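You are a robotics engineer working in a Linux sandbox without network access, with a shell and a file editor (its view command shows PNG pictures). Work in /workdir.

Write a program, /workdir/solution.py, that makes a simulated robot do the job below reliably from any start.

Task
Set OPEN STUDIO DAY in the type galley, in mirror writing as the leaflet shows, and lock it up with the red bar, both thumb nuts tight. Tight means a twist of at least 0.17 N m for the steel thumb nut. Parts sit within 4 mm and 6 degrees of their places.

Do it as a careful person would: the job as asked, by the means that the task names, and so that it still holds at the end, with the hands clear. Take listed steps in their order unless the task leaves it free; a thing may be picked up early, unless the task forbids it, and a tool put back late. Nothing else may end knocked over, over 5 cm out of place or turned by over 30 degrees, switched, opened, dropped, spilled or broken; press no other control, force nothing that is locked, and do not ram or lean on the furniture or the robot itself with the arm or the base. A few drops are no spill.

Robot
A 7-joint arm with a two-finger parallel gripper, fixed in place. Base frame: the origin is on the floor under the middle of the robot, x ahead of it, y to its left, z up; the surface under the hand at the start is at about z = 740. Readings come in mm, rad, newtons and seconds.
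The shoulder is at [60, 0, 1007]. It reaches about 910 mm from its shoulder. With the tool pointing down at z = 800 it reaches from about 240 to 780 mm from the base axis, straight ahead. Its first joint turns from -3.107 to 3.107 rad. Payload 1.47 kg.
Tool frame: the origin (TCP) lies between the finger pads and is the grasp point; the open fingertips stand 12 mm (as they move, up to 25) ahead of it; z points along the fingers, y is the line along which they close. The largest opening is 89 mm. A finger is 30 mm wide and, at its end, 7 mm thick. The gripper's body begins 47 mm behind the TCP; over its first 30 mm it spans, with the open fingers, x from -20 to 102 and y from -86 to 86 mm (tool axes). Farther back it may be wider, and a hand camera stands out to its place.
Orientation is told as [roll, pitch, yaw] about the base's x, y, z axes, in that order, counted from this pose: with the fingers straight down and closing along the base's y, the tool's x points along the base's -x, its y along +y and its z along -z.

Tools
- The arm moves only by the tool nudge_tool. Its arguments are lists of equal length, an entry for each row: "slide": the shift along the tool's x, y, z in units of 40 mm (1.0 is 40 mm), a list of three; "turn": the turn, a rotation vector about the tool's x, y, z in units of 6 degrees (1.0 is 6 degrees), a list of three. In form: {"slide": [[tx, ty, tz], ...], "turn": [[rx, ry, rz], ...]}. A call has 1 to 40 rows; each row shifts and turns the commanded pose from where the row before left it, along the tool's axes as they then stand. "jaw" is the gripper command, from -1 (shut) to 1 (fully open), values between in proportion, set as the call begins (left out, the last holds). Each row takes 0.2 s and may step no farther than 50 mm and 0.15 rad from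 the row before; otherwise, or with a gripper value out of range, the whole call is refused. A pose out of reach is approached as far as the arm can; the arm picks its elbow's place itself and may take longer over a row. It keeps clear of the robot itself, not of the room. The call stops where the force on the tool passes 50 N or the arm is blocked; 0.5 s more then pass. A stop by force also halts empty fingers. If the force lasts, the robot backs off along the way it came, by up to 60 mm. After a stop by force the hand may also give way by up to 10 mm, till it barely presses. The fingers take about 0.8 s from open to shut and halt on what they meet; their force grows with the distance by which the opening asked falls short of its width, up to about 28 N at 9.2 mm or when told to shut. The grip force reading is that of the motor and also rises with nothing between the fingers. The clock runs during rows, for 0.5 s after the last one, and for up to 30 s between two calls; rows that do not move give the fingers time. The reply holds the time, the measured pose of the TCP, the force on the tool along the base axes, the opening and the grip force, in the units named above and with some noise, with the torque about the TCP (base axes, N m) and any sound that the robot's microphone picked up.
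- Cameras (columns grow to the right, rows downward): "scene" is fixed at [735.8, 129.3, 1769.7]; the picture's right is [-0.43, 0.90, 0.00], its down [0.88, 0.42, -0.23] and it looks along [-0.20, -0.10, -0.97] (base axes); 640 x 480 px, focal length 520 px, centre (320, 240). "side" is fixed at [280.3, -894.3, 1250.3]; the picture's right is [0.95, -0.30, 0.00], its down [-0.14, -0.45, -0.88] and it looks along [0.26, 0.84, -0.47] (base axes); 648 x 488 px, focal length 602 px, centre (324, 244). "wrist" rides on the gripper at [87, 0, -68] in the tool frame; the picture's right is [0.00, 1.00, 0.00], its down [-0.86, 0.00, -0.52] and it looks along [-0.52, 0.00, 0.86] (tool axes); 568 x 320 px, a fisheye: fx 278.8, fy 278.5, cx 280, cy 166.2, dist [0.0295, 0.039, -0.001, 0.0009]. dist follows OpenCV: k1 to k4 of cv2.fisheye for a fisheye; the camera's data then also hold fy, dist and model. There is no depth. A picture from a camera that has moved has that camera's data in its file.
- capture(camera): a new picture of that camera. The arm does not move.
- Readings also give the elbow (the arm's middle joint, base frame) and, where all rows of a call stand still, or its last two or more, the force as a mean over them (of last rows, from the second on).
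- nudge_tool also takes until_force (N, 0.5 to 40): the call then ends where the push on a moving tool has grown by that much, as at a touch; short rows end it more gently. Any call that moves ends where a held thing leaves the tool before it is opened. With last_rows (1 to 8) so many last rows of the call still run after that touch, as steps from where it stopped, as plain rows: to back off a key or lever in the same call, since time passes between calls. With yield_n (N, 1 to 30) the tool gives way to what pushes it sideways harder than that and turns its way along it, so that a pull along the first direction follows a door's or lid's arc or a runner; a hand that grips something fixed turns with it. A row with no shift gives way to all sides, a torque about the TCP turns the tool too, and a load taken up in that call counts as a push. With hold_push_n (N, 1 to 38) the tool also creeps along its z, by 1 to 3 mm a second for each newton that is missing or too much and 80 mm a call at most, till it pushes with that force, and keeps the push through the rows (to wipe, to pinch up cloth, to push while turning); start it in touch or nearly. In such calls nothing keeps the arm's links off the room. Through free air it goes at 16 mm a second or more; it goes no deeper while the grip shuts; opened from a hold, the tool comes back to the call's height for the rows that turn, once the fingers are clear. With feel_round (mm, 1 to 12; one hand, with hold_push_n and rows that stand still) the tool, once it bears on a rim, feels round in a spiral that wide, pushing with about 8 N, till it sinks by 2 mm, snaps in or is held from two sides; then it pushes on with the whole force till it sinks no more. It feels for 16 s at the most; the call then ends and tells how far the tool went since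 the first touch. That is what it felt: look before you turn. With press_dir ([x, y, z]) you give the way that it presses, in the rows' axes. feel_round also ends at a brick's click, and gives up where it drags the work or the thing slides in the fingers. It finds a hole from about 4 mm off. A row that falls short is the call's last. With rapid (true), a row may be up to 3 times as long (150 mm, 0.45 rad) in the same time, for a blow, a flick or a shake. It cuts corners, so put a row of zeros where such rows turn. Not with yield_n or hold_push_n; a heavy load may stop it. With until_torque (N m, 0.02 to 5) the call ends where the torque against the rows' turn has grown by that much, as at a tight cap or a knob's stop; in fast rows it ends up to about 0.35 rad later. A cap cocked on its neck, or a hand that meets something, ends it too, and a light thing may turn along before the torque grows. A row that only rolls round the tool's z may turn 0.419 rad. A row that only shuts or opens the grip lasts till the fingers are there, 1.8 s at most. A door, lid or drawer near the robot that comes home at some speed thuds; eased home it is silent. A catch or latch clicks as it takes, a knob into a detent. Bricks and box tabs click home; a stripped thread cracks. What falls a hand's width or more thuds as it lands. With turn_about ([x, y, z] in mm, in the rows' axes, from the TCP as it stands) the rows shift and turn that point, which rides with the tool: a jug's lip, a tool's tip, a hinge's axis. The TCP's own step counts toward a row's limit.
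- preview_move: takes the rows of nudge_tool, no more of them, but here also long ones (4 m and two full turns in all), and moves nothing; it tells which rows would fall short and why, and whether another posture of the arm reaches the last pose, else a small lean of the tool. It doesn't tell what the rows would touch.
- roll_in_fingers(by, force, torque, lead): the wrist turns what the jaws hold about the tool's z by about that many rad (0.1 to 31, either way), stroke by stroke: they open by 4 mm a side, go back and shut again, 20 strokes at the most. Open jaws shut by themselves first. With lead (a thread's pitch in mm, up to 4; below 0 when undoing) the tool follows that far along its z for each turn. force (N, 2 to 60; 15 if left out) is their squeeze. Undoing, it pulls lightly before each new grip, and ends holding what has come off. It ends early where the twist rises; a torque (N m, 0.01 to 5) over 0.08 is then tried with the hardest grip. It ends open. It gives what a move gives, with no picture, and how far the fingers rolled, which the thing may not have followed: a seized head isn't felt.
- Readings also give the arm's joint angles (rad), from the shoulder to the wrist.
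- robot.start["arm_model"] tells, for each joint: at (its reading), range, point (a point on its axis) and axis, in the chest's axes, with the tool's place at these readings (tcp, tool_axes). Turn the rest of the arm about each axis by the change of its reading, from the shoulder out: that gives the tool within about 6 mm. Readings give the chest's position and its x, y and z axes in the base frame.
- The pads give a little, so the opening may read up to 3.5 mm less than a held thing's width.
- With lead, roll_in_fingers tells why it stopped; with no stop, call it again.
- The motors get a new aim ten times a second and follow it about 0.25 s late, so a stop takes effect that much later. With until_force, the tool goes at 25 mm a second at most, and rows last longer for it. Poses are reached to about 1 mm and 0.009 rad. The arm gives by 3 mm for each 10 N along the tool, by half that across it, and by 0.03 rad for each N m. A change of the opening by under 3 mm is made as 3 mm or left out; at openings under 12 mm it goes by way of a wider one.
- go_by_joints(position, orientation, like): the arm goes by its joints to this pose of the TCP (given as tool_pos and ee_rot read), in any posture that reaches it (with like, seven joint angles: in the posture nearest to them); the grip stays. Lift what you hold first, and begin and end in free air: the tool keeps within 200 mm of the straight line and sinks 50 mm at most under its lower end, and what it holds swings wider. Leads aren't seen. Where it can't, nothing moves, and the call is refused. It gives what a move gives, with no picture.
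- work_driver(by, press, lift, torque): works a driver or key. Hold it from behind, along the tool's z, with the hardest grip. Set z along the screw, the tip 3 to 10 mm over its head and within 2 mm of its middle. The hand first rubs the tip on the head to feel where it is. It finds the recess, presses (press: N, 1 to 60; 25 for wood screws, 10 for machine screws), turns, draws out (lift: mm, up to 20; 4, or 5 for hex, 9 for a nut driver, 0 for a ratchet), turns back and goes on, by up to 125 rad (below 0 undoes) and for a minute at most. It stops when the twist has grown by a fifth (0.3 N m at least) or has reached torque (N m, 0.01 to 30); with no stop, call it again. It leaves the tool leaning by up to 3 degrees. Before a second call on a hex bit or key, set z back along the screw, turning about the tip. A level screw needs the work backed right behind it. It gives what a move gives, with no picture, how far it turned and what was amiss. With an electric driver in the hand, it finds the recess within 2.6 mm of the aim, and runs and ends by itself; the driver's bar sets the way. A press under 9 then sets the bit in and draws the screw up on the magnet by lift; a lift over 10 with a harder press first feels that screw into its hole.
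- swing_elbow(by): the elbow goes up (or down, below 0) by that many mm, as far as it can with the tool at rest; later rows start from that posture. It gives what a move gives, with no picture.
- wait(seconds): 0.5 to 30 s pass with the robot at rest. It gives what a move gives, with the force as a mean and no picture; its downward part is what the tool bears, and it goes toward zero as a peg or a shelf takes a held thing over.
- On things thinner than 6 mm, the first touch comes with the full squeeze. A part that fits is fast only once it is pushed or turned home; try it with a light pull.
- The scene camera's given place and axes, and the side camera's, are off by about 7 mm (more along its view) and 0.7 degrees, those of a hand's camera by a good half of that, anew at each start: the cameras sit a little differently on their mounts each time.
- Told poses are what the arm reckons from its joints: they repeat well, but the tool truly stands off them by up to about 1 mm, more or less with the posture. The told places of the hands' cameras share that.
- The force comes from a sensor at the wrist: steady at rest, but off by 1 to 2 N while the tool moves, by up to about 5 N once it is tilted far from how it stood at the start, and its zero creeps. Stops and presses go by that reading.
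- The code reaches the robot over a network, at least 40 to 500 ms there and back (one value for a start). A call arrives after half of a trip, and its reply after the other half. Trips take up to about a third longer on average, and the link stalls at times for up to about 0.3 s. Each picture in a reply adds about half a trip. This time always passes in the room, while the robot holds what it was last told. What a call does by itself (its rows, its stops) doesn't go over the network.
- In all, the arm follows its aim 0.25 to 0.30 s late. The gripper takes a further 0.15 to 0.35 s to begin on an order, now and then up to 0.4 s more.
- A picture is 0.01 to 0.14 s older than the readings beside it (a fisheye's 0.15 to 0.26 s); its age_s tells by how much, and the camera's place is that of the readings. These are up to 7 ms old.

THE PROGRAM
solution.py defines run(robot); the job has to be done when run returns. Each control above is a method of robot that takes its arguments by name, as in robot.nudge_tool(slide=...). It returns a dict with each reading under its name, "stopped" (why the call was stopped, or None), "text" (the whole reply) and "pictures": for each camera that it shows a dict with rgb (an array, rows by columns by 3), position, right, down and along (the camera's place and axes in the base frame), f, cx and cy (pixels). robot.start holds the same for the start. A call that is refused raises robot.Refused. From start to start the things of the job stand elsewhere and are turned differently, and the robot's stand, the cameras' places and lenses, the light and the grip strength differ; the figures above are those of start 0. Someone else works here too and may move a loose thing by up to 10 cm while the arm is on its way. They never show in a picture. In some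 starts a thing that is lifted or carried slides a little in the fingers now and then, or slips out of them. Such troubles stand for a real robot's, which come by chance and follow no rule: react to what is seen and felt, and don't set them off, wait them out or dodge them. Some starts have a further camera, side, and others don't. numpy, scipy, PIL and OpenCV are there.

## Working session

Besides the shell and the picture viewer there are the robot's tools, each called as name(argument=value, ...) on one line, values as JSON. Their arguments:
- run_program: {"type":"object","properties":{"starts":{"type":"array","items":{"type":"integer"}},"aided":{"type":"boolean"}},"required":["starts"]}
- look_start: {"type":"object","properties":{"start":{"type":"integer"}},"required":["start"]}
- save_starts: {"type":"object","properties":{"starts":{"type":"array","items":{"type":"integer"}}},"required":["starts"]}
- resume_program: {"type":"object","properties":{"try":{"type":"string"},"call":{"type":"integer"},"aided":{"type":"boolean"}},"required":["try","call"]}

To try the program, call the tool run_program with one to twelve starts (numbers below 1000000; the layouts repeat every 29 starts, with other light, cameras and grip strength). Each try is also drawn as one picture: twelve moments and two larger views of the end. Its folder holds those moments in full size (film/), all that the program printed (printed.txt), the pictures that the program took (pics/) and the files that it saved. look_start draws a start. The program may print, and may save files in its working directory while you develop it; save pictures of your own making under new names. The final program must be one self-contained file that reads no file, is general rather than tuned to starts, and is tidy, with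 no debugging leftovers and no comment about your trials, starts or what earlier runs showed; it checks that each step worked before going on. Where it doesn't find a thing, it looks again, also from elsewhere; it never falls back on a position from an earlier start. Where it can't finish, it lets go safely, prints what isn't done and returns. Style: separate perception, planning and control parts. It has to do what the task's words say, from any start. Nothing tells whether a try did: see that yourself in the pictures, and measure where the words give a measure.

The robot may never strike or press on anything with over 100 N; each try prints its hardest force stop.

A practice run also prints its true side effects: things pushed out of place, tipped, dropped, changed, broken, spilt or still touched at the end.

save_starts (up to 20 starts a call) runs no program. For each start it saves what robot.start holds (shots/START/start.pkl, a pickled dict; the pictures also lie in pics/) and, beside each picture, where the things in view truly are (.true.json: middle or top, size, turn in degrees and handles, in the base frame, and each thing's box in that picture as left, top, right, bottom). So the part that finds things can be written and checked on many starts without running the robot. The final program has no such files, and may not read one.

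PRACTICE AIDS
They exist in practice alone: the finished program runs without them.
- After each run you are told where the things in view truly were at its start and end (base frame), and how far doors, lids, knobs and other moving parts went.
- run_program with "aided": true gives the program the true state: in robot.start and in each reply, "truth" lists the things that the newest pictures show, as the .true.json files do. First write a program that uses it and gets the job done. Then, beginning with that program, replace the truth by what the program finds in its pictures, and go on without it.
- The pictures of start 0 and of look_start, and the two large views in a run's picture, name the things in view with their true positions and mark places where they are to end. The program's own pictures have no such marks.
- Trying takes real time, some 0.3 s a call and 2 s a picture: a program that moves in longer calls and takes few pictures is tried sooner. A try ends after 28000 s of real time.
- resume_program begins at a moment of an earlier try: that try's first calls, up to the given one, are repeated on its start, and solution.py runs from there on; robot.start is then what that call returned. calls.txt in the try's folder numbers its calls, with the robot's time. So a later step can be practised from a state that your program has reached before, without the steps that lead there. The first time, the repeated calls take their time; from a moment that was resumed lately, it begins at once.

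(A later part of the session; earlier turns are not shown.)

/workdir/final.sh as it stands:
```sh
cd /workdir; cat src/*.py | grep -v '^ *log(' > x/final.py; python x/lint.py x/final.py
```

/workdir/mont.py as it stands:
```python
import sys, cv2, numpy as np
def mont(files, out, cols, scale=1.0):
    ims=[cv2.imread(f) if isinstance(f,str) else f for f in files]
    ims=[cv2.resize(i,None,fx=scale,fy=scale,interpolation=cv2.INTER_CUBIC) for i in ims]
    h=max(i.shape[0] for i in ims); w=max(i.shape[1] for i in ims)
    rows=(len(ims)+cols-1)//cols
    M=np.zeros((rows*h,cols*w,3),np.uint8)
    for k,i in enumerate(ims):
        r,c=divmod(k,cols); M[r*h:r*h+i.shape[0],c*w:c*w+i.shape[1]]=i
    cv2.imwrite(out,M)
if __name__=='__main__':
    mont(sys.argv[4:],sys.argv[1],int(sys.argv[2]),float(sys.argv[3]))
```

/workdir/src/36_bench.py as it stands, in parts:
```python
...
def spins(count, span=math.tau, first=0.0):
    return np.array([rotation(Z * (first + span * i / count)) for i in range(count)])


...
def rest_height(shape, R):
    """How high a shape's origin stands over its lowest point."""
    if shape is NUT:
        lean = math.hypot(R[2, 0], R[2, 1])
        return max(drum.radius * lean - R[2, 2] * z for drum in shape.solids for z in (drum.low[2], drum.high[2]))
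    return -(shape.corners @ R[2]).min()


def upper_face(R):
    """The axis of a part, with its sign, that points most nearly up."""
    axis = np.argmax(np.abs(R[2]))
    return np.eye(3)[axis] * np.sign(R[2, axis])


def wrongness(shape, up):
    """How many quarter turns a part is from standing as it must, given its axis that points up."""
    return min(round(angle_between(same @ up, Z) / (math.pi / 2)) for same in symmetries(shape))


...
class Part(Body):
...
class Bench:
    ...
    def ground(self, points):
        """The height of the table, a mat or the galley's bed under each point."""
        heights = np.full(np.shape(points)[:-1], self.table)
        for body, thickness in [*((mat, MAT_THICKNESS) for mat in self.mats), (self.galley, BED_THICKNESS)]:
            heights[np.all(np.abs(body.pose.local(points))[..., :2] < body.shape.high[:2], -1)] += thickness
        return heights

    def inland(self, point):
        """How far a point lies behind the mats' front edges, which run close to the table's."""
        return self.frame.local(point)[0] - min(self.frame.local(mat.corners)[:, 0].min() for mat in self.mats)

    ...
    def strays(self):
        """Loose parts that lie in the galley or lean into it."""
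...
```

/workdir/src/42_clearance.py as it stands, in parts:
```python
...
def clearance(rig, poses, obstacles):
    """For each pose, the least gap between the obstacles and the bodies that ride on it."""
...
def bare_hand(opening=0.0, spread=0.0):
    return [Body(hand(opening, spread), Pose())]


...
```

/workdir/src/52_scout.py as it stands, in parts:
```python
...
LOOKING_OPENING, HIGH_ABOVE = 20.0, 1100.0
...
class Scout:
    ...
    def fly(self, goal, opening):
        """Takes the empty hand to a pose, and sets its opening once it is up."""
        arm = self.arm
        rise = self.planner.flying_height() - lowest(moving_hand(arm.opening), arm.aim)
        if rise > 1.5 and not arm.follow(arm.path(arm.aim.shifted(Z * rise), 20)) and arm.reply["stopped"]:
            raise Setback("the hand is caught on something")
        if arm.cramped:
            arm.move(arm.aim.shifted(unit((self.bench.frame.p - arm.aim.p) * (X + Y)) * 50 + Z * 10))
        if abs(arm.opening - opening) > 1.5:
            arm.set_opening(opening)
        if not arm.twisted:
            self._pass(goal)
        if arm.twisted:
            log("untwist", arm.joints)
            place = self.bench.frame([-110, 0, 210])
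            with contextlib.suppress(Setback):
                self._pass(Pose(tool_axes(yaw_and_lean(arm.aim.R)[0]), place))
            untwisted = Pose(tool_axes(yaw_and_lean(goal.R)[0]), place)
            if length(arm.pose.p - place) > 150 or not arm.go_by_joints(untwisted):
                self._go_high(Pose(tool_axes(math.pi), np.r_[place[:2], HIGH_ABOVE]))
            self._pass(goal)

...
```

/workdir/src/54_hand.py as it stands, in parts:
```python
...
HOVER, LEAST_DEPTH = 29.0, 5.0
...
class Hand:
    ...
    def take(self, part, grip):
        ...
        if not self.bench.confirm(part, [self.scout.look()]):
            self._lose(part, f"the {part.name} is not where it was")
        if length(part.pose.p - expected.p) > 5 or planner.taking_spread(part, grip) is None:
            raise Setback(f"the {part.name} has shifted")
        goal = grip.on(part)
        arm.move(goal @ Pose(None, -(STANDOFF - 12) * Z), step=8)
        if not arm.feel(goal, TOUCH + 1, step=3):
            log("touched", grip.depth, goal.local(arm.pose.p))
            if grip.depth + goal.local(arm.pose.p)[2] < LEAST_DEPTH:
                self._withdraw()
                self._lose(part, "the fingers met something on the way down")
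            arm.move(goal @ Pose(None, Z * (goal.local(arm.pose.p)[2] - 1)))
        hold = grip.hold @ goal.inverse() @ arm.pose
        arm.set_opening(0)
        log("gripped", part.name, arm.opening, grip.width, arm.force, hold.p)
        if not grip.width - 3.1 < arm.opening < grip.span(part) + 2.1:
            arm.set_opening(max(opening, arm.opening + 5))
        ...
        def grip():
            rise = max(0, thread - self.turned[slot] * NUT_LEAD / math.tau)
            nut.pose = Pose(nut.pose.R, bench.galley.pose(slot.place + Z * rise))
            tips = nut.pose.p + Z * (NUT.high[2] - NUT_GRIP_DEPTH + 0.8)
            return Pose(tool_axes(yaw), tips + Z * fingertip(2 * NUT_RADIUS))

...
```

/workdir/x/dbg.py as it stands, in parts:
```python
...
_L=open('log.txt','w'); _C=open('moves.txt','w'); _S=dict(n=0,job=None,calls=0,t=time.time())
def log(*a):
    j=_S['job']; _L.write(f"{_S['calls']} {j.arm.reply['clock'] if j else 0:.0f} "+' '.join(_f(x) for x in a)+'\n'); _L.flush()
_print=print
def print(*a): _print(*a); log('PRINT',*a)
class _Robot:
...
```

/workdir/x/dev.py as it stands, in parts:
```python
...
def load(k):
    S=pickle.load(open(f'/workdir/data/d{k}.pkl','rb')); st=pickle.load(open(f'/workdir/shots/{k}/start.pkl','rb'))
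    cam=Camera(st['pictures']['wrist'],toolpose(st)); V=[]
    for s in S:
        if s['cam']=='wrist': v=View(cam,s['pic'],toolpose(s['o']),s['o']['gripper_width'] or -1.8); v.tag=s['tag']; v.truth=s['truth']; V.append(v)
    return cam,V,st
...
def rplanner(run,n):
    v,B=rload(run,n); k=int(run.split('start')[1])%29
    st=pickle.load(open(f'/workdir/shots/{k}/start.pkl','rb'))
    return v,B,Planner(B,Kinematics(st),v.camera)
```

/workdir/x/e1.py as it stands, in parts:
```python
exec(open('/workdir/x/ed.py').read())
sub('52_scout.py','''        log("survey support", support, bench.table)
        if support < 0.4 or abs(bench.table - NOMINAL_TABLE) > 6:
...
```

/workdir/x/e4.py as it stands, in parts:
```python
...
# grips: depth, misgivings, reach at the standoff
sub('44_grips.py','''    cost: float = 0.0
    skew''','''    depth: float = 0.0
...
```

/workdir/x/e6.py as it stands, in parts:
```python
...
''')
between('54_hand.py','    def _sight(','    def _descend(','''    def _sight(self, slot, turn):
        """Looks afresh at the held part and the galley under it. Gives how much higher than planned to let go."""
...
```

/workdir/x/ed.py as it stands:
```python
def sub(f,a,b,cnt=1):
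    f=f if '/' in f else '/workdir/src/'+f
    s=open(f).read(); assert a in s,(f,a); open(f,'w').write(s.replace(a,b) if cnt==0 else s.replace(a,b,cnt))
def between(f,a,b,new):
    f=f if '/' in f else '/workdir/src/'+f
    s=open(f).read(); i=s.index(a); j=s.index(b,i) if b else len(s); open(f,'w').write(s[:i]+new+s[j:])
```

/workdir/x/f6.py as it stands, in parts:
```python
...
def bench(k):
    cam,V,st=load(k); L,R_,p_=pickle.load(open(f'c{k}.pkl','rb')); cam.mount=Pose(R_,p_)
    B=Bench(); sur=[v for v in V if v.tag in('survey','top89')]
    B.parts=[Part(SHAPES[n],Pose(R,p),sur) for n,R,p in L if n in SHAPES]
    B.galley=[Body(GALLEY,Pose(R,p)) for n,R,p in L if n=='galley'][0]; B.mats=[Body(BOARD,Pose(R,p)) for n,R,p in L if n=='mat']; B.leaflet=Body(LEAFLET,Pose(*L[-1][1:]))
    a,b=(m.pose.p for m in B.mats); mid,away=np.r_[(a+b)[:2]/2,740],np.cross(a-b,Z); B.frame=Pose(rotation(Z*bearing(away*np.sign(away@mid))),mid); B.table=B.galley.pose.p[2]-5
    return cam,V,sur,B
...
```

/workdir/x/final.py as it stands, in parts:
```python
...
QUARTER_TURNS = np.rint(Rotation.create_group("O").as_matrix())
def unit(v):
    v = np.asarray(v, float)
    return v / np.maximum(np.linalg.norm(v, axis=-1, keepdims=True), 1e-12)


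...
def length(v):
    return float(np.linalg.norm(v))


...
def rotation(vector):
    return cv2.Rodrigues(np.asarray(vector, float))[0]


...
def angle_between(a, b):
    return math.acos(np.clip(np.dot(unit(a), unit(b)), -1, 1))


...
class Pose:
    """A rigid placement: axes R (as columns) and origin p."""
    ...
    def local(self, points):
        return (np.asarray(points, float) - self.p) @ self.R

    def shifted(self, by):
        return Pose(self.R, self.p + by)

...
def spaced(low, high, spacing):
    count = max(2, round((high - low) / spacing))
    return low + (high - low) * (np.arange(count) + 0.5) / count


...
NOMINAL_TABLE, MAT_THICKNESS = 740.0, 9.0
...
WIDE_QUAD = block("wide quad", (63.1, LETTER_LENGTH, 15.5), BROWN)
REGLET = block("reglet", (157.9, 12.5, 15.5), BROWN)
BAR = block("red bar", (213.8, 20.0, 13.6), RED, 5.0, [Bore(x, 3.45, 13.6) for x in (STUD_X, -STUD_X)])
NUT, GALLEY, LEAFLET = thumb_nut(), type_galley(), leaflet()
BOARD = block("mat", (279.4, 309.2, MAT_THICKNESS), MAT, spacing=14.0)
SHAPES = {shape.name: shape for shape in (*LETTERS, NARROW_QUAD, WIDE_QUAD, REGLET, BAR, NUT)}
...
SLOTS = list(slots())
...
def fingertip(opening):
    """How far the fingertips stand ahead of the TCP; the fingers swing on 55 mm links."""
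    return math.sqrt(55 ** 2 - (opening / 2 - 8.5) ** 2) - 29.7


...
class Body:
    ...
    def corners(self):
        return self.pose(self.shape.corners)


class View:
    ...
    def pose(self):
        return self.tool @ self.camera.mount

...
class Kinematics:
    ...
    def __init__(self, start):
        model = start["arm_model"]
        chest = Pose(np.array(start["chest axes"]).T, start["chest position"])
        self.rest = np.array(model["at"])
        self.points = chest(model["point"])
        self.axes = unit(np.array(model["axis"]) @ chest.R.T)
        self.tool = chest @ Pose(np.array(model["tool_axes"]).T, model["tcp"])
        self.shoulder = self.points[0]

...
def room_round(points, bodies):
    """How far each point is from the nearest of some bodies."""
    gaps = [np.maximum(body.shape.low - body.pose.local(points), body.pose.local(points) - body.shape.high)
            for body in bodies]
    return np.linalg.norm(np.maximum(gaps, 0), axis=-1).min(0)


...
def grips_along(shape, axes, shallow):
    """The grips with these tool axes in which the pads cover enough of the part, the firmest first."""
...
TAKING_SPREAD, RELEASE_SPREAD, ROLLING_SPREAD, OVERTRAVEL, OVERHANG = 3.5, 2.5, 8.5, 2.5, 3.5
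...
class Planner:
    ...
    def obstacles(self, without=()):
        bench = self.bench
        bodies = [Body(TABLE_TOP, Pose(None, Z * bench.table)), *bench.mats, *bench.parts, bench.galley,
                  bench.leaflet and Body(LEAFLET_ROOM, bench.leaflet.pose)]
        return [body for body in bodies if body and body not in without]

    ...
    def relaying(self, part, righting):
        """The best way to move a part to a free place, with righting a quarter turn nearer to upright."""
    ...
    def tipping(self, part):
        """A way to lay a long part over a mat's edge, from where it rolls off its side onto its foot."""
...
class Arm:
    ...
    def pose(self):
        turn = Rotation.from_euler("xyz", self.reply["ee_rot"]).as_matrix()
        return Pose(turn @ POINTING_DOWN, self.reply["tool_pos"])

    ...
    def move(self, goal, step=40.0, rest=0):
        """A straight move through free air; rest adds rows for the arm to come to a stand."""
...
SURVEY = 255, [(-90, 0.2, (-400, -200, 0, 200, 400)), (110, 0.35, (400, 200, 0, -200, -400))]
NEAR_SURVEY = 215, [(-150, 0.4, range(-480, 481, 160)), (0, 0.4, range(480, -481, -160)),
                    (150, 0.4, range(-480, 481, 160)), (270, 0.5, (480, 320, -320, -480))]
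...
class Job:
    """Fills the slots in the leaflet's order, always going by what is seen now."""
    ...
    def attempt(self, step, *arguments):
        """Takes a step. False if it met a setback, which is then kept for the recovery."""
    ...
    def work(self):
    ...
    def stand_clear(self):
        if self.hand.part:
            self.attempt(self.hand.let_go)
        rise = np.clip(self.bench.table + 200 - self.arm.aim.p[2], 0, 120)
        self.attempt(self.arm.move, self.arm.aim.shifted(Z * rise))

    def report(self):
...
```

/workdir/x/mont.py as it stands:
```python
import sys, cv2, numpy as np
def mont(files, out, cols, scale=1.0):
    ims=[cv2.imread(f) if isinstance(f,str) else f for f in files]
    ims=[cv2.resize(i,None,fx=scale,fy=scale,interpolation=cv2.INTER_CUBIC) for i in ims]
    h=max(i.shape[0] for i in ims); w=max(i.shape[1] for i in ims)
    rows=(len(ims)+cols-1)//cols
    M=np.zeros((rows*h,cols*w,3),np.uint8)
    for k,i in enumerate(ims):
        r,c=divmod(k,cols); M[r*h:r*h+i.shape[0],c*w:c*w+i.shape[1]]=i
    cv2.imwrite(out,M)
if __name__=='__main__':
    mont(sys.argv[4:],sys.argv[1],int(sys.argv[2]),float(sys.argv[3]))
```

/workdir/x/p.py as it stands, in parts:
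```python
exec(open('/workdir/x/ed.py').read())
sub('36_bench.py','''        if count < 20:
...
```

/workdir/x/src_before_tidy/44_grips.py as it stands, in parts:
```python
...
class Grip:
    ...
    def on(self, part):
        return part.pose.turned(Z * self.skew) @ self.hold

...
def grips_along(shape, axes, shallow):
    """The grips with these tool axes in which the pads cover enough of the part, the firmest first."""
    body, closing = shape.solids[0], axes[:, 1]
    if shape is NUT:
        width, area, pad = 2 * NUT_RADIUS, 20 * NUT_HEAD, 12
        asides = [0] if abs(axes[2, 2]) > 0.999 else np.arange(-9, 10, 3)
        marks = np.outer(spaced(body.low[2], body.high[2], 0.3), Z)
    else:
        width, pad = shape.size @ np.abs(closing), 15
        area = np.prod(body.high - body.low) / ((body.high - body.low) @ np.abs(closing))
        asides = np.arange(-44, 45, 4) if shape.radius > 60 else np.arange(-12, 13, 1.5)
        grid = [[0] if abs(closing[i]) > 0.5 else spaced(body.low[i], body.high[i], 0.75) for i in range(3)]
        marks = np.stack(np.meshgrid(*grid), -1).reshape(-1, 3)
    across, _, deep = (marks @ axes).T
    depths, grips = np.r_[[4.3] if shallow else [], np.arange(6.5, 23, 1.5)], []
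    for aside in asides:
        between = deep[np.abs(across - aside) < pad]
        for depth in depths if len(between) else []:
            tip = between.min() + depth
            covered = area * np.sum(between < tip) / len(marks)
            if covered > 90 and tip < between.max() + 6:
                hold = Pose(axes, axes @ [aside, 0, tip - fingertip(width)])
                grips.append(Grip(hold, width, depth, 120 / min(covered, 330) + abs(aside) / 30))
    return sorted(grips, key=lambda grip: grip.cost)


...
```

View /workdir/x/o2.png

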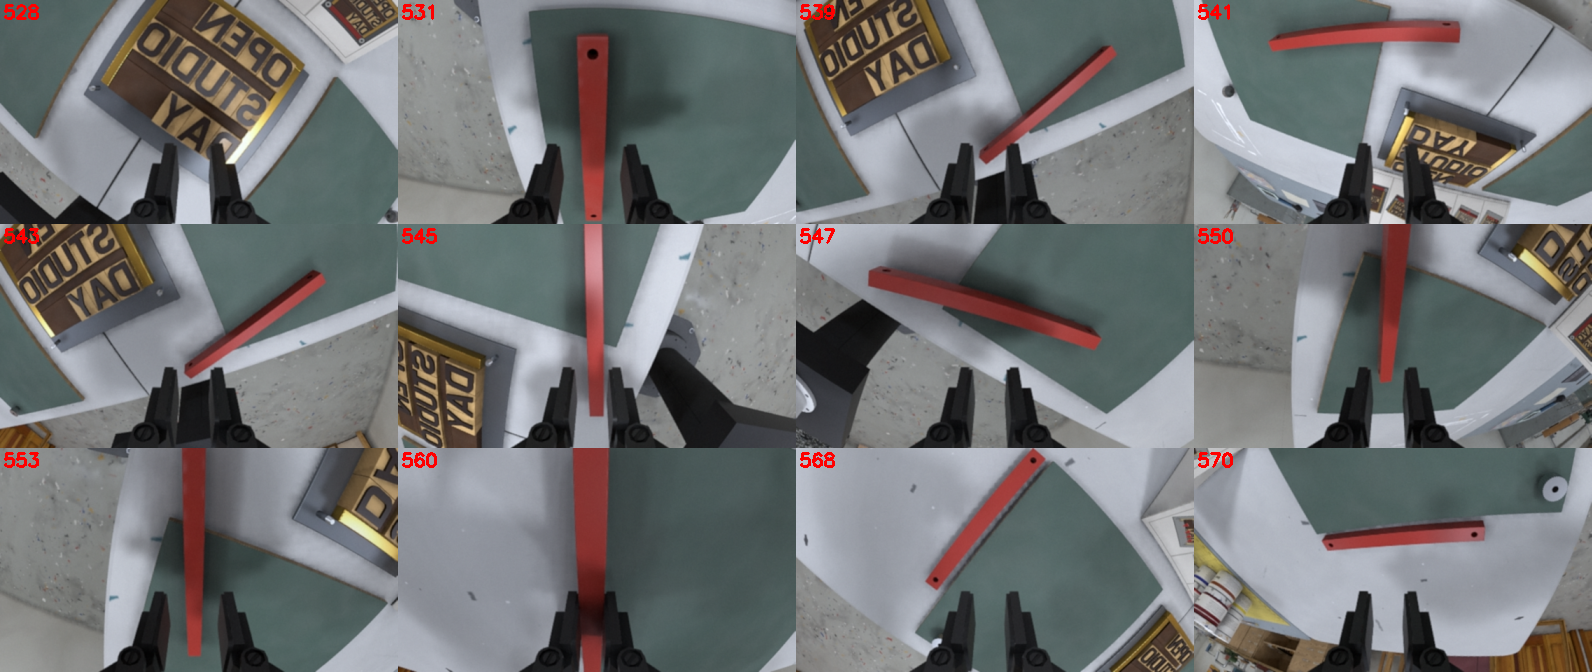

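```bash
cd /workdir && cat > /tmp/e.py <<'E'
exec(open('/workdir/x/ed.py').read())
sub('44_grips.py','''    """The grips with these tool axes in which the pads cover enough of the part, the firmest first."""
''','''    """The grips with these tool axes in which the pads cover enough of the part, the firmest first.

    A shallow grip keeps the fingertips above a mat's edge beside the part.
    """
''')
sub('44_grips.py','''    depths, grips = np.r_[[4.3] if shallow else [], np.arange(6.5, 23, 1.5)], []
''','''    shallowest = min(4.3, shape.size[2] - MAT_THICKNESS - 1.55)
    depths, grips = np.r_[[shallowest] if shallow else [], np.arange(6.5, 23, 1.5)], []
''')
sub('54_hand.py','''            if grip.depth + goal.local(arm.pose.p)[2] < LEAST_DEPTH:''','''            if grip.depth + goal.local(arm.pose.p)[2] < min(LEAST_DEPTH, grip.depth - 0.8):''')
E
python /tmp/e.py; cat > x/c17.py <<'E'
exec(open('/workdir/x/dev.py').read())
print(NUT.size)
v,B,P=rplanner('036_start248',60)
B.parts=[p for p in B.parts if p.name=='red bar']; bar=B.parts[0]
for mat in B.mats:
  for side in spins(4):
    span,reach=np.abs(side.T@BOARD.high)[:2]
    for gap in (0.5,8):
        p=mat.pose(side@[0,reach+10+gap,0]); p[2]=B.table+6.8
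        bar.pose=Pose(mat.pose.R@side,p); bar.flat=True
        t=time.time(); r=P.relaying(bar,0)
        print(p,gap,r and (float(round(r.cost,2)),r.grip.depth,r.grip.hold.p,int(np.degrees(angle_between(r.grip.on(bar).R[:,2],-Z)))),'%.1fs'%(time.time()-t))
E
python x/c17.py; sed -n '/^class _Robot/,/^def /p' x/dbg.py | head -50; cat build.sh; cat x/b2.py
```

```text
[24.8 24.8 19.7]
[ 742.46 -373.02  747.12] 0.5 None 0.1s
[ 749.96 -373.    747.12] 8 None 0.0s
[ 576.97 -223.26  747.12] 0.5 None 0.2s
[ 576.95 -215.76  747.12] 8 None 0.2s
[ 412.27 -373.89  747.12] 0.5 None 0.2s
[ 404.77 -373.91  747.12] 8 None 0.2s
[ 577.76 -523.66  747.12] 0.5 None 0.1s
[ 577.78 -531.16  747.12] 8 None 0.1s
[403.84 194.07 747.12] 0.5 None 0.3s
[396.34 194.05 747.12] 8 None 0.3s
[569.19  44.14 747.12] 0.5 None 0.1s
[569.2   36.64 747.12] 8 None 0.1s
[734.04 194.61 747.12] 0.5 None 0.2s
[741.54 194.62 747.12] 8 None 0.2s
[568.69 344.54 747.12] 0.5 None 0.2s
[568.68 352.04 747.12] 8 None 0.2s
class _Robot:
    def __init__(s,r): s.r=r; s.start=r.start; s.Refused=r.Refused; s.last=None
    def __getattr__(s,n):
        def f(**k):
            _S['calls']+=1
            try: o=getattr(s.r,n)(**k)
            except s.Refused as e: _S['calls']-=1; log('REFUSED',n,str(e)[:70],str(e)[70:140]); raise
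            if n=='capture': s.last=o
            else:
                j=_S['job']; g=j and j.bench.galley
                _C.write(f"{_S['calls']} {o['clock']:.0f} R{time.time()-_S['t']:.0f} {n[:5]} {_f(np.array(o['tool_pos']))} g{_f(g.pose.local(o['tool_pos'])) if g else ''} r{_f(np.array(o['ee_rot']))} f{_f(np.array(o['force']))} t{_f(np.array(o['wrist_torque']))} w{o['gripper_width']} j{_f(np.array(o['joint angles']))} n{len(k.get('slide',[]))} {[q for q in o if q.startswith('stopped in')] or ''}\n"); _C.flush()
            if o.get('stopped') and 'force on the tool changed' not in o['stopped']: log('STOP',n,o['stopped'][:70],o['stopped'][70:140],o['stopped'][140:])
            for key in o:
                if key not in _KEYS and not key.startswith(('joints allow','stopped in row')): log('KEY',key,o[key])
            return o
        return f
_KEYS={'stopped','clock','tool_pos','ee_rot','force','mean force','wrist_torque','gripper_width','grip_force','joint angles','elbow','chest position','chest axes','fingers rolled','strokes','text','pictures','truth','taken'}
def _state():
cd /workdir; cat src/*.py x/dbg.py $1 > solution.py; python -m pyflakes solution.py 2>/dev/null | head; python -c "import ast;ast.parse(open('solution.py').read())"
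def body(j):
    B=j.bench
    for p in B.parts:
        if p.slot: p.home=True
    j.work()
```

```bash
cd /workdir && cat > x/c18.py <<'E'
exec(open('/workdir/x/dev.py').read())
print(spaced(-6.8,6.8,0.75),BAR.solids[0].low,BAR.solids[0].high)
ax=np.diag([-1.,1,-1])
G=grips_along(BAR,ax,True); print(sorted({round(g.depth,2) for g in G}))
v,B,P=rplanner('036_start248',60)
B.parts=[p for p in B.parts if p.name=='red bar']; bar=B.parts[0]
mat=B.mats[1]; side=spins(4)[3]; span,reach=np.abs(side.T@BOARD.high)[:2]
p=mat.pose(side@[0,reach+12,0]); p[2]=B.table+6.8; bar.pose=Pose(mat.pose.R@side,p)
print('mat top',mat.corners[:,2].max()-B.table)
for d in (3.05,4.3):
    hold=Pose(ax,ax@[0,0,-6.8+d-fingertip(20)])
    print(d,clearance(bare_hand(20,TAKING_SPREAD),[bar.pose@hold],P.obstacles([bar])),fingertip(20),fingertip(27))
E
python x/c18.py; sed -n '/^def bare_hand/,/^def /p' src/42_clearance.py; sed -n '/^def fingertip/,/^def /p' src/*.py | head -12
```

```text
[-6.42 -5.67 -4.91 -4.16 -3.4  -2.64 -1.89 -1.13 -0.38  0.38  1.13  1.89  2.64  3.4   4.16  4.91  5.67  6.42] [-106.9  -10.    -6.8] [106.9  10.    6.8]
[np.float64(3.15), np.float64(6.5), np.float64(8.0), np.float64(9.5), np.float64(11.0), np.float64(12.5), np.float64(14.0), np.float64(15.5), np.float64(17.0), np.float64(18.5)]
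mat top 9.0
3.05 [1.55] 25.27954164959908 25.072255750516614
4.3 [0.3] 25.27954164959908 25.072255750516614
def bare_hand(opening=0.0, spread=0.0):
    return [Body(hand(opening, spread), Pose())]


def moving_hand(widest):
def fingertip(opening):
    """How far the fingertips stand ahead of the TCP; the fingers swing on 55 mm links."""
    return math.sqrt(55 ** 2 - (opening / 2 - 8.5) ** 2) - 29.7


def finger_blocks(opening, profile, spread=0.0):
```

```bash
cd /workdir && cat > /tmp/e.py <<'E'
exec(open('/workdir/x/ed.py').read())
sub('44_grips.py','''    shallowest = min(4.3, shape.size[2] - MAT_THICKNESS - 1.55)
''','''    shallowest = min(4.3, shape.size[2] - MAT_THICKNESS - 2.1)
''')
E
python /tmp/e.py; python x/c17.py; cat > x/extra.py <<E
import base64,zlib
_A=pickle.loads(zlib.decompress(base64.b64decode($(python - <<'P'
import pickle,zlib,base64
st=pickle.load(open('/workdir/shots/24/start.pkl','rb'))
print(repr(base64.b64encode(zlib.compress(pickle.dumps({q:st[q] for q in ('arm_model','chest axes','chest position')})))))
P
))))
def run(robot):
    try:
        r=_Robot(robot); r.start=dict(robot.start); r.start.update(_A)
        r.start['pictures']=dict(wrist=robot.capture(camera='wrist')['pictures']['wrist'],scene=robot.capture(camera='scene')['pictures']['scene'])
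        j=Job(r); B=j.bench
        assert any(j.attempt(j.scout.survey,s) for s in (SURVEY,NEAR_SURVEY))
        B.parts=[p for p in B.parts if p.shape in (BAR,NUT)]
        for s in SLOTS:
            if s.shape not in (BAR,NUT):
                B.parts.append(Part(s.shape,B.galley.pose@Pose(None,s.place),[],{},True,s,True,True))
        B.parts=[p for p in B.parts if p.slot or p not in B.strays()]
        j.work(); j.stand_clear(); j.report()
    except Exception: log('CRASH'); _L.write(traceback.format_exc()); _L.flush(); _print(traceback.format_exc()[-600:])
E
bash build.sh x/extra.py
```

```text
[24.8 24.8 19.7]
[ 742.46 -373.02  747.12] 0.5 None 0.1s
[ 749.96 -373.    747.12] 8 None 0.0s
[ 576.97 -223.26  747.12] 0.5 (4.12, np.float64(2.599999999999999), array([-44. ,   0. ,  29.1]), 0) 0.1s
[ 576.95 -215.76  747.12] 8 (4.12, np.float64(2.599999999999999), array([-44. ,   0. ,  29.1]), 0) 0.2s
[ 412.27 -373.89  747.12] 0.5 (2.98, np.float64(2.599999999999999), array([ 4. ,  0. , 29.1]), 0) 0.3s
[ 404.77 -373.91  747.12] 8 (2.98, np.float64(2.599999999999999), array([ 4. ,  0. , 29.1]), 0) 0.3s
[ 577.76 -523.66  747.12] 0.5 None 0.1s
[ 577.78 -531.16  747.12] 8 None 0.1s
[403.84 194.07 747.12] 0.5 (2.77, np.float64(2.599999999999999), array([ 4. ,  0. , 29.1]), 0) 0.1s
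[396.34 194.05 747.12] 8 (2.79, np.float64(2.599999999999999), array([ 4. ,  0. , 29.1]), 0) 0.1s
[569.19  44.14 747.12] 0.5 (2.68, np.float64(2.599999999999999), array([ 4. ,  0. , 29.1]), 0) 0.1s
[569.2   36.64 747.12] 8 (2.68, np.float64(2.599999999999999), array([ 4. ,  0. , 29.1]), 0) 0.1s
[734.04 194.61 747.12] 0.5 (3.21, np.float64(2.599999999999999), array([-16. ,   0. ,  29.1]), 0) 0.1s
[741.54 194.62 747.12] 8 (3.39, np.float64(2.599999999999999), array([-16. ,   0. ,  29.1]), 0) 0.1s
[568.69 344.54 747.12] 0.5 (2.68, np.float64(2.599999999999999), array([ 4. ,  0. , 29.1]), 0) 0.1s
[568.68 352.04 747.12] 8 (2.68, np.float64(2.599999999999999), array([ 4. ,  0. , 29.1]), 0) 0.1s
```

resume_program(try="037_start285", call=514)

```text
start 285: the program ran to its end; ended at 938 s after 8 calls; force stops 0; side effects: none; picture: runs/038_start285/film.png
truly, at the start (base frame, mm): type galley middle [565.0, -40.0, 753.0], turned -90.0 degrees; wood letter o sort middle [394.0, 181.0, 761.0], turned -6.0 degrees; wood letter p sort middle [576.0, 285.0, 761.0], turned 47.0 degrees; wood letter e sort middle [651.0, 139.0, 761.0], turned 25.0 degrees; wood letter n sort middle [464.0, 167.0, 761.0], turned -30.0 degrees; narrow spacing quad middle [550.0, -221.0, 757.0], turned -101.0 degrees; wood reglet middle [411.0, 88.0, 746.0], turned -179.0 degrees; wood letter s sort middle [594.0, 352.0, 761.0], turned 130.0 degrees; wood letter t sort middle [651.0, 213.0, 761.0], turned 57.0 degrees; wood letter u sort middle [567.0, 165.0, 761.0], turned 153.0 degrees; wood letter d sort middle [675.0, 360.0, 761.0], turned -55.0 degrees; wood letter i sort middle [732.0, -342.0, 752.0], turned -37.0 degrees; wood letter o sort middle [638.0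, -254.0, 761.0], turned 158.0 degrees; wood reglet middle [471.0, -246.0, 757.0], turned -89.0 degrees; wood letter d sort middle [667.0, -313.0, 761.0], turned 3.0 degrees; wood letter a sort middle [460.0, 338.0, 761.0], turned 79.0 degrees
truly, at the end (base frame, mm): type galley middle [565.0, -40.0, 753.0], turned -90.0 degrees; wood letter o sort middle [627.0, -104.0, 758.0], turned -90.0 degrees; wood letter p sort middle [627.0, -74.0, 758.0], turned -90.0 degrees; wood letter e sort middle [627.0, -49.0, 758.0], turned -90.0 degrees; wood letter n sort middle [627.0, -20.0, 758.0], turned -90.0 degrees; narrow spacing quad middle [627.0, 17.0, 754.0], turned -90.0 degrees; wood reglet middle [601.0, -39.0, 754.0], turned -90.0 degrees; wood letter s sort middle [574.0, -106.0, 758.0], turned 90.0 degrees; wood letter t sort middle [574.0, -79.0, 758.0], turned -90.0 degrees; wood letter u sort middle [574.0, -52.0, 758.0], turned -90.0 degrees; wood letter d sort middle [574.0, -22.0, 758.0], turned -90.0 degrees; wood letter i sort middle [574.0, 0.0, 758.0], turned -90.0 degrees; wood letter o sort middle [574.0, 23.0, 758.0], turned 90.0 degrees; wood reglet middle [548.0, -41.0, 754.0], turned -90.0 degrees; wood letter d sort middle [522.0, -105.0, 758.0], turned -90.0 degrees; wood letter a sort middle [521.0, -73.0, 758.0], turned -90.0 degrees
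Setback: the arm stopped short: out of reach.
Setback: the arm stopped short: out of reach.
Traceback (most recent call last):
  File "solution.py", line 2801, in run
    assert any(j.attempt(j.scout.survey,s) for s in (SURVEY,NEAR_SURVEY))
           ~~~^^^^^^^^^^^^^^^^^^^^^^^^^^^^^^^^^^^^^^^^^^^^^^^^^^^^^^^^^^^
AssertionError
```

```bash
cd /workdir && cat runs/038_start285/log.txt | head -12 | cut -c1-250; cat runs/038_start285/moves.txt | cut -c1-150; sed -n '/def path/,/def settle/p;/def go_by_joints/,/def spin/p' src/50_arm.py; grep -l "do not agree" runs/*/printed.txt
```

```text
1 930 KEY out of reach, approached as far as the arm can row 7 (row 7: the arm is stretched; short by 20.0 mm and 0.0 rad)
2 933 KEY out of reach, approached as far as the arm can row 1 (row 1: the arm is stretched; short by 18.0 mm and 0.0 rad)
3 934 KEY out of reach, approached as far as the arm can row 1 (row 1: the arm is stretched; short by 17.0 mm and 0.0 rad)
3 935 PRINT Setback: the arm stopped short: out of reach.
4 935 KEY out of reach, approached as far as the arm can row 1 (row 1: the arm is stretched; short by 15.0 mm and 0.0 rad)
5 936 KEY out of reach, approached as far as the arm can row 1 (row 1: the arm is stretched; short by 12.0 mm and 0.0 rad)
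6 937 KEY out of reach, approached as far as the arm can row 1 (row 1: the arm is stretched; short by 11.0 mm and 0.0 rad)
6 938 PRINT Setback: the arm stopped short: out of reach.
6 938 CRASH
Traceback (most recent call last):
  File "solution.py", line 2801, in run
    assert any(j.attempt(j.scout.survey,s) for s in (SURVEY,NEAR_SURVEY))
1 933 R742 nudge [567.70 388.40 1079.80] g r[-0.002 -0.007 3.12] f[0.000 0.60 -0.30] t[-0.090 0.000 0.000] w19.6 j[0.68 0.89 -0.133 0.38 0.113 1.88 0.
2 934 R742 nudge [567.00 387.40 1081.90] g r[-0.002 -0.007 3.12] f[-0.100 0.70 -0.50] t[-0.120 -0.020 0.000] w19.6 j[0.68 0.88 -0.133 0.39 0.112 1.88 
3 935 R743 nudge [566.30 386.60 1083.10] g r[0.000 -0.008 3.12] f[-0.50 0.40 -0.40] t[-0.070 -0.090 0.000] w19.6 j[0.68 0.88 -0.133 0.39 0.112 1.88 0.
4 936 R744 nudge [566.10 386.00 1085.10] g r[-0.002 -0.007 3.12] f[-1.00 0.70 -0.20] t[-0.110 -0.150 -0.020] w19.6 j[0.68 0.87 -0.131 0.40 0.110 1.88 
5 937 R745 nudge [565.70 385.80 1087.80] g r[-0.004 -0.004 3.12] f[-0.40 0.90 -0.30] t[-0.140 -0.070 0.000] w19.6 j[0.68 0.87 -0.129 0.40 0.110 1.88 0
6 938 R745 nudge [564.10 385.10 1089.40] g r[-0.002 -0.005 3.12] f[-0.30 0.70 -0.100] t[-0.100 -0.050 0.000] w19.6 j[0.68 0.86 -0.131 0.40 0.110 1.89 
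    def path(self, goal, step):
        return self.kinematics.path(self.aim, goal, step, self.joints[6])

    def move(self, goal, step=40.0, rest=0):
        """A straight move through free air; rest adds rows for the arm to come to a stand."""
        for _ in range(3):
            if self.follow(self.path(goal, step) + [goal] * rest):
                if rest:
                    self._heed()
                return
            if self.reply["stopped"]:
                break
        raise Setback(f"the arm stopped short: {self.reply['stopped'] or 'out of reach'}")

    def feel(self, goal, force, step=2.0):
        """Moves to the goal unless the tool touches something. True if it got there."""
        return self.follow(self.path(goal, step) + [goal], until_force=force)

    def settle(self, goal, points, force, within=0.45):
    def go_by_joints(self, goal):
        """Goes to the goal in the plain elbow-up posture. False if there is no such way."""
        angles = Rotation.from_matrix(goal.R @ POINTING_DOWN).as_euler("xyz")
        try:
            self.reply = self.robot.go_by_joints(
                position=goal.p.tolist(), orientation=angles.tolist(),
                like=self.kinematics.solve([goal])[0][0].tolist())
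        except self.robot.Refused:
            return False
        self.aim = goal
        self._heed()
        return True

    def set_opening(self, width, rows=1):
        self.follow([self.aim] * rows, jaw=float(np.clip(2 * width / FULL_OPENING - 1, -1, 1)))


runs/028_start138/printed.txt
```

```bash
cd /workdir && cat > /tmp/e.py <<'E'
exec(open('/workdir/x/ed.py').read())
sub('52_scout.py','''        arm = self.arm
        arm.move(arm.aim.shifted(Z * max(0, HIGH_ABOVE - arm.aim.p[2])))
''','''        """Rises, drawing in to stay within reach, and goes by the joints to a pose high over the bench."""
        arm = self.arm
        rise, outward = max(0, HIGH_ABOVE - arm.aim.p[2]), (arm.aim.p - arm.kinematics.shoulder) * (X + Y)
        arm.move(arm.aim.shifted(Z * rise - unit(outward) * np.clip(length(outward) - 450, 0, rise / 2)))
''')
E
python /tmp/e.py; bash build.sh x/extra.py
```

```text
(no output)
```

resume_program(try="037_start285", call=514)

```text
start 285: the program ran to its end; ended at 1633 s after 262 calls; force stops 0; side effects: none; picture: runs/039_start285/film.png
truly, at the start (base frame, mm): type galley middle [565.0, -40.0, 753.0], turned -90.0 degrees; wood letter o sort middle [394.0, 181.0, 761.0], turned -6.0 degrees; wood letter p sort middle [576.0, 285.0, 761.0], turned 47.0 degrees; wood letter e sort middle [651.0, 139.0, 761.0], turned 25.0 degrees; wood letter n sort middle [464.0, 167.0, 761.0], turned -30.0 degrees; narrow spacing quad middle [550.0, -221.0, 757.0], turned -101.0 degrees; wood reglet middle [411.0, 88.0, 746.0], turned -179.0 degrees; wood letter s sort middle [594.0, 352.0, 761.0], turned 130.0 degrees; wood letter t sort middle [651.0, 213.0, 761.0], turned 57.0 degrees; wood letter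 u sort middle [567.0, 165.0, 761.0], turned 153.0 degrees; wood letter d sort middle [675.0, 360.0, 761.0], turned -55.0 degrees; wood letter i sort middle [732.0, -342.0, 752.0], turned -37.0 degrees; wood letter o sort middle [638.0, -254.0, 761.0], turned 158.0 degrees; wood reglet middle [471.0, -246.0, 757.0], turned -89.0 degrees; wood letter d sort middle [667.0, -313.0, 761.0], turned 3.0 degrees; wood letter a sort middle [460.0, 338.0, 761.0], turned 79.0 degrees
truly, at the end (base frame, mm): type galley middle [565.0, -40.0, 753.0], turned -90.0 degrees; wood letter o sort middle [627.0, -104.0, 758.0], turned -90.0 degrees; wood letter p sort middle [627.0, -75.0, 758.0], turned -90.0 degrees; wood letter e sort middle [627.0, -49.0, 758.0], turned -90.0 degrees; wood letter n sort middle [627.0, -21.0, 758.0], turned -90.0 degrees; narrow spacing quad middle [627.0, 17.0, 754.0], turned -90.0 degrees; wood reglet middle [601.0, -39.0, 754.0], turned -90.0 degrees; wood letter s sort middle [574.0, -106.0, 758.0], turned 90.0 degrees; wood letter t sort middle [574.0, -79.0, 758.0], turned -90.0 degrees; wood letter u sort middle [574.0, -52.0, 758.0], turned -90.0 degrees; wood letter d sort middle [574.0, -23.0, 758.0], turned -90.0 degrees; wood letter i sort middle [574.0, -1.0, 758.0], turned -90.0 degrees; wood letter o sort middle [574.0, 22.0, 758.0], turned 90.0 degrees; wood reglet middle [548.0, -41.0, 754.0], turned -90.0 degrees; wood letter d sort middle [521.0, -105.0, 758.0], turned -90.0 degrees; wood letter a sort middle [521.0, -73.0, 758.0], turned -90.0 degrees
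The forme is set and locked up.
```

```bash
cd /workdir && grep -E "red bar|thread|touched|ruling|PRINT" runs/039_start285/log.txt | grep -v "confirm" | cut -c1-200; grep -h "thread" runs/02[589]_*/log.txt runs/030_*/log.txt runs/036_*/log.txt | cut -d' ' -f4- | head -80; grep -n "STUD_HEIGHT\b\|STUD_X\b\|WALL_HEIGHT\b" src/25_things.py
```

```text
28 967 ruling 0.66 -9 -4
28 967 == slot 17 red bar [568.58 405.40 747.30] None
28 967 == rearrange red bar [568.58 405.40 747.30] 0 True
34 1010 gripped red bar 20.00 20.00 [-0.46 0.78 0.130] [-4.25 -0.76 29.10]
38 1016 held red bar 0.92 slid 0.93 60.50 [0.018 0.000 -0.21] [-0.000 -0.005 0.001]
49 1036 == slot 17 red bar [548.21 242.18 756.30] 3.04
55 1048 gripped red bar 20.00 20.00 [-0.33 0.56 0.030] [36.65 -0.152 25.80]
59 1054 held red bar 0.64 slid 0.70 73.00 [0.69 -0.000 -0.008] [0.000 -0.001 -0.000]
68 1066 thread 9.98 [-0.38 0.36 9.98] None
260 1633 PRINT The forme is set and locked up.
9.32 [-0.174 -0.154 9.32] None
9.53 [-0.68 0.187 9.53] None
13.02 [-0.057 -0.31 13.02] TOUCH
9.99 [0.65 -0.055 9.99] None
10.26 [-0.27 -0.30 10.26] TOUCH
13.96 [-0.48 0.60 13.96] TOUCH
13.40 [0.96 0.38 13.40] TOUCH
13.92 [-0.48 0.76 13.92] TOUCH
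9.67 [-0.79 0.74 9.67] TOUCH
10.35 [0.27 0.25 10.35] None
9.62 [-0.176 0.24 9.62] TOUCH
10.11 [-0.51 -0.124 10.11] None
10.01 [-0.131 0.175 10.01] None
9.92 [-0.082 -0.41 9.92] None
10.16 [0.43 -0.081 10.16] None
11.95 [-0.33 -0.48 11.95] TOUCH
13.47 [0.47 0.181 13.47] TOUCH
9.87 [0.60 -0.004 9.87] None
14.04 [0.166 0.35 14.04] TOUCH
13.85 [0.115 0.103 13.85] TOUCH
19.69 [-0.25 0.68 19.69] TOUCH
13.71 [-0.91 0.21 13.71] TOUCH
10.79 [-0.77 -0.39 10.79] None
8.90 [-0.26 -0.34 8.90] None
10.25 [0.50 -0.159 10.25] None
13.22 [0.63 0.036 13.22] TOUCH
19.94 [0.62 0.109 19.94] TOUCH
21.43 [0.098 1.05 21.43] TOUCH
14.20 [-1.02 -0.101 14.20] TOUCH
9.94 [-0.159 -0.63 9.94] None
9.75 [-0.111 -0.27 9.75] None
10.50 [-0.70 -0.012 10.50] None
10.80 [0.054 0.38 10.80] None
9.78 [0.50 -0.162 9.78] None
14.55 [-0.086 -0.52 14.55] TOUCH
13.56 [0.57 -0.51 13.56] TOUCH
14.10 [-0.48 0.35 14.10] TOUCH
9.42 [-0.92 0.188 9.42] None
9.33 [0.092 -0.28 9.33] None
9.73 [0.033 0.37 9.73] None
14.32 [0.21 0.199 14.32] TOUCH
20.22 [0.65 0.20 20.22] TOUCH
20.38 [-0.26 0.32 20.38] TOUCH
13.81 [-0.60 0.67 13.81] TOUCH
9.53 [-0.056 -0.91 9.53] None
9.13 [-0.137 -0.148 9.13] None
10.32 [-0.27 0.51 10.32] None
8.99 [-0.125 -0.174 8.99] None
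14.30 [0.39 0.093 14.30] TOUCH
14.80 [0.25 0.25 14.80] TOUCH
20.67 [0.39 0.56 20.67] TOUCH
14.27 [-1.18 0.156 14.27] TOUCH
10.46 [-0.55 -0.55 10.46] None
14.00 [0.35 0.085 14.00] TOUCH
14.01 [0.81 0.33 14.01] TOUCH
14.08 [-0.069 0.55 14.08] TOUCH
14.01 [-1.14 0.75 14.01] TOUCH
11.43 [-0.82 -0.97 11.43] None
10.16 [-0.86 -0.35 10.16] None
9.43 [-0.51 -0.30 9.43] None
10.44 [-0.145 -0.29 10.44] None
9.04 [-0.119 -0.21 9.04] None
9.78 [-0.167 -0.21 9.78] None
10.19 [-0.54 -0.092 10.19] None
14.49 [0.115 0.35 14.49] TOUCH
19.44 [0.38 0.27 19.44] TOUCH
21.57 [0.58 1.15 21.57] TOUCH
10.66 [-0.80 -0.38 10.66] None
37:BED_THICKNESS, WALL_HEIGHT, INNER_HALF_WIDTH, HEAD_WALL = 6.0, 12.0, 80.5, 83.0
38:STUD_X, STUD_Y, STUD_HEIGHT = 95.0, -74.0, 20.0
73:    solids = [Block([-92.2, HEAD_WALL, 0], [92.2, 94.4, WALL_HEIGHT], BRASS),
76:        solids += [Block([side * INNER_HALF_WIDTH, -62, 0], [side * 92.2, HEAD_WALL, WALL_HEIGHT], BRASS),
77:                   Drum(side * STUD_X, STUD_Y, 2.3, 0, STUD_HEIGHT)]
93:BAR = block("red bar", (213.8, 20.0, 13.6), RED, 5.0, [Bore(x, 3.45, 13.6) for x in (STUD_X, -STUD_X)])
122:    for x in (STUD_X, -STUD_X):
```

```bash
cd /workdir && cat > x/c19.py <<'E'
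exec(open('/workdir/x/dev.py').read())
rng=np.random.default_rng(int(sys.argv[2]))
v,B,P=rplanner(sys.argv[1],int(sys.argv[3]))
B.parts=[p for p in B.parts if p.slot]; kept=list(B.parts)
ext=B.frame.local(np.vstack([m.corners for m in B.mats]))
for shape in (BAR,REGLET,NUT,WIDE_QUAD,SHAPES['I'],SHAPES['O']):
    n=0; bad=[]; t0=time.time()
    while n<70:
        q=QUARTER_TURNS[rng.integers(len(QUARTER_TURNS))]
        if np.abs(q[2])@shape.size>45 or (shape is NUT and abs(q[2,2])<.5): continue
        R=rotation(Z*rng.uniform(0,math.tau))@q
        p=B.frame([rng.uniform(ext[:,0].min(),ext[:,0].max()),rng.uniform(-400,400),0]); p[2]=B.ground(p)+rest_height(shape,R)
        part=Part(shape,Pose(R,p),[],{},True,None,False,True)
        if B.inland(part.corners[np.argmin(B.frame.local(part.corners)[:,0])])<-20: continue
        if clearance([Body(shape,Pose())],[part.pose.shifted(Z*0.6)],[*B.mats,B.galley,*kept])[0]<=0.05: continue
        n+=1; B.parts=kept+[part]; wrong=wrongness(shape,upper_face(R))
        plan=(P.tipping(part) if wrong and shape in (REGLET,BAR) else None) or next(filter(None,(P.relaying(part,r) for r in ([1,0] if wrong else [0]))),None)
        if not plan: bad.append((B.frame.local(p).round().tolist(),wrong,round(float(room_round([p],[B.galley])[0])),round(float(np.linalg.norm((p-P.kinematics.shoulder)[:2])))))
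    print(shape.name,len(bad),'of',n,bad,'%.0fs'%(time.time()-t0),flush=True)
E
(python x/c19.py 036_start248 1 100 > /tmp/a.txt &  python x/c19.py 036_start243 2 100 > /tmp/b.txt; wait); cat /tmp/a.txt /tmp/b.txt
```

```text
Still running in the background as job /tmp/bash_jobs.1000/524f2595e488 (pid 1284).
```

```bash
cat /tmp/a.txt /tmp/b.txt; ls /tmp/bash_jobs.1000/524f2595e488; ps aux | grep c19 | head -4 | cut -c1-140
```

```text
red bar 2 of 70 [([145.0, -368.0, 19.0], 1, 254, 798), ([89.0, -113.0, 16.0], 1, 0, 629)] 37s
reglet 0 of 70 [] 30s
nut 0 of 70 [] 543s
wide quad 0 of 70 [] 102s
I 0 of 70 [] 85s
O 0 of 70 [] 95s
red bar 6 of 70 [([121.0, -207.0, 19.0], 1, 124, 736), ([144.0, -389.0, 19.0], 1, 299, 836), ([123.0, -237.0, 19.0], 1, 150, 748), ([90.0, -368.0, 16.0], 0, 266, 779), ([113.0, -376.0, 19.0], 1, 279, 803), ([94.0, -284.0, 19.0], 1, 184, 742)] 29s
reglet 3 of 70 [([112.0, 322.0, 15.0], 1, 248, 735), ([151.0, -232.0, 17.0], 0, 161, 772), ([145.0, 366.0, 17.0], 0, 300, 782)] 27s
nut 0 of 70 [] 481s
wide quad 0 of 70 [] 95s
I 0 of 70 [] 77s
O 0 of 70 [] 108s
pid
rc
stderr
stdout
waiter
agent     1317  0.0  0.0   4320  2636 ?        S    00:36   0:00 grep c19
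```

```bash
cd /workdir && bash final.sh && cp x/final.py solution.py && cp x/final.py x/final_v3.py && diff x/final_v2.py solution.py; head -20 solution.py
```

```text
unused local edges spacing
write-only attributes set()
2719 lines; over 120: 0 over 130: 0
1580c1580,1583
<     """The grips with these tool axes in which the pads cover enough of the part, the firmest first."""
---
>     """The grips with these tool axes in which the pads cover enough of the part, the firmest first.
> 
>     A shallow grip keeps the fingertips above a mat's edge beside the part.
>     """
1593c1596,1597
<     depths, grips = np.r_[[4.3] if shallow else [], np.arange(6.5, 23, 1.5)], []
---
>     shallowest = min(4.3, shape.size[2] - MAT_THICKNESS - 2.1)
>     depths, grips = np.r_[[shallowest] if shallow else [], np.arange(6.5, 23, 1.5)], []
2168a2173
>         """Rises, drawing in to stay within reach, and goes by the joints to a pose high over the bench."""
2170c2175,2176
<         arm.move(arm.aim.shifted(Z * max(0, HIGH_ABOVE - arm.aim.p[2])))
---
>         rise, outward = max(0, HIGH_ABOVE - arm.aim.p[2]), (arm.aim.p - arm.kinematics.shoulder) * (X + Y)
>         arm.move(arm.aim.shifted(Z * rise - unit(outward) * np.clip(length(outward) - 450, 0, rise / 2)))
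2293c2299
<             if grip.depth + goal.local(arm.pose.p)[2] < LEAST_DEPTH:
---
>             if grip.depth + goal.local(arm.pose.p)[2] < min(LEAST_DEPTH, grip.depth - 0.8):
"""Set OPEN STUDIO DAY in the type galley and lock it up with the red bar.

Lengths are in mm, angles in rad, forces in N, all in the robot's base frame
unless a name says otherwise.
"""

import collections
import contextlib
import functools
import itertools
import math
from dataclasses import dataclass, field, replace

import cv2
import numpy as np
from scipy.optimize import linear_sum_assignment
from scipy.spatial.transform import Rotation


class Setback(Exception):
```

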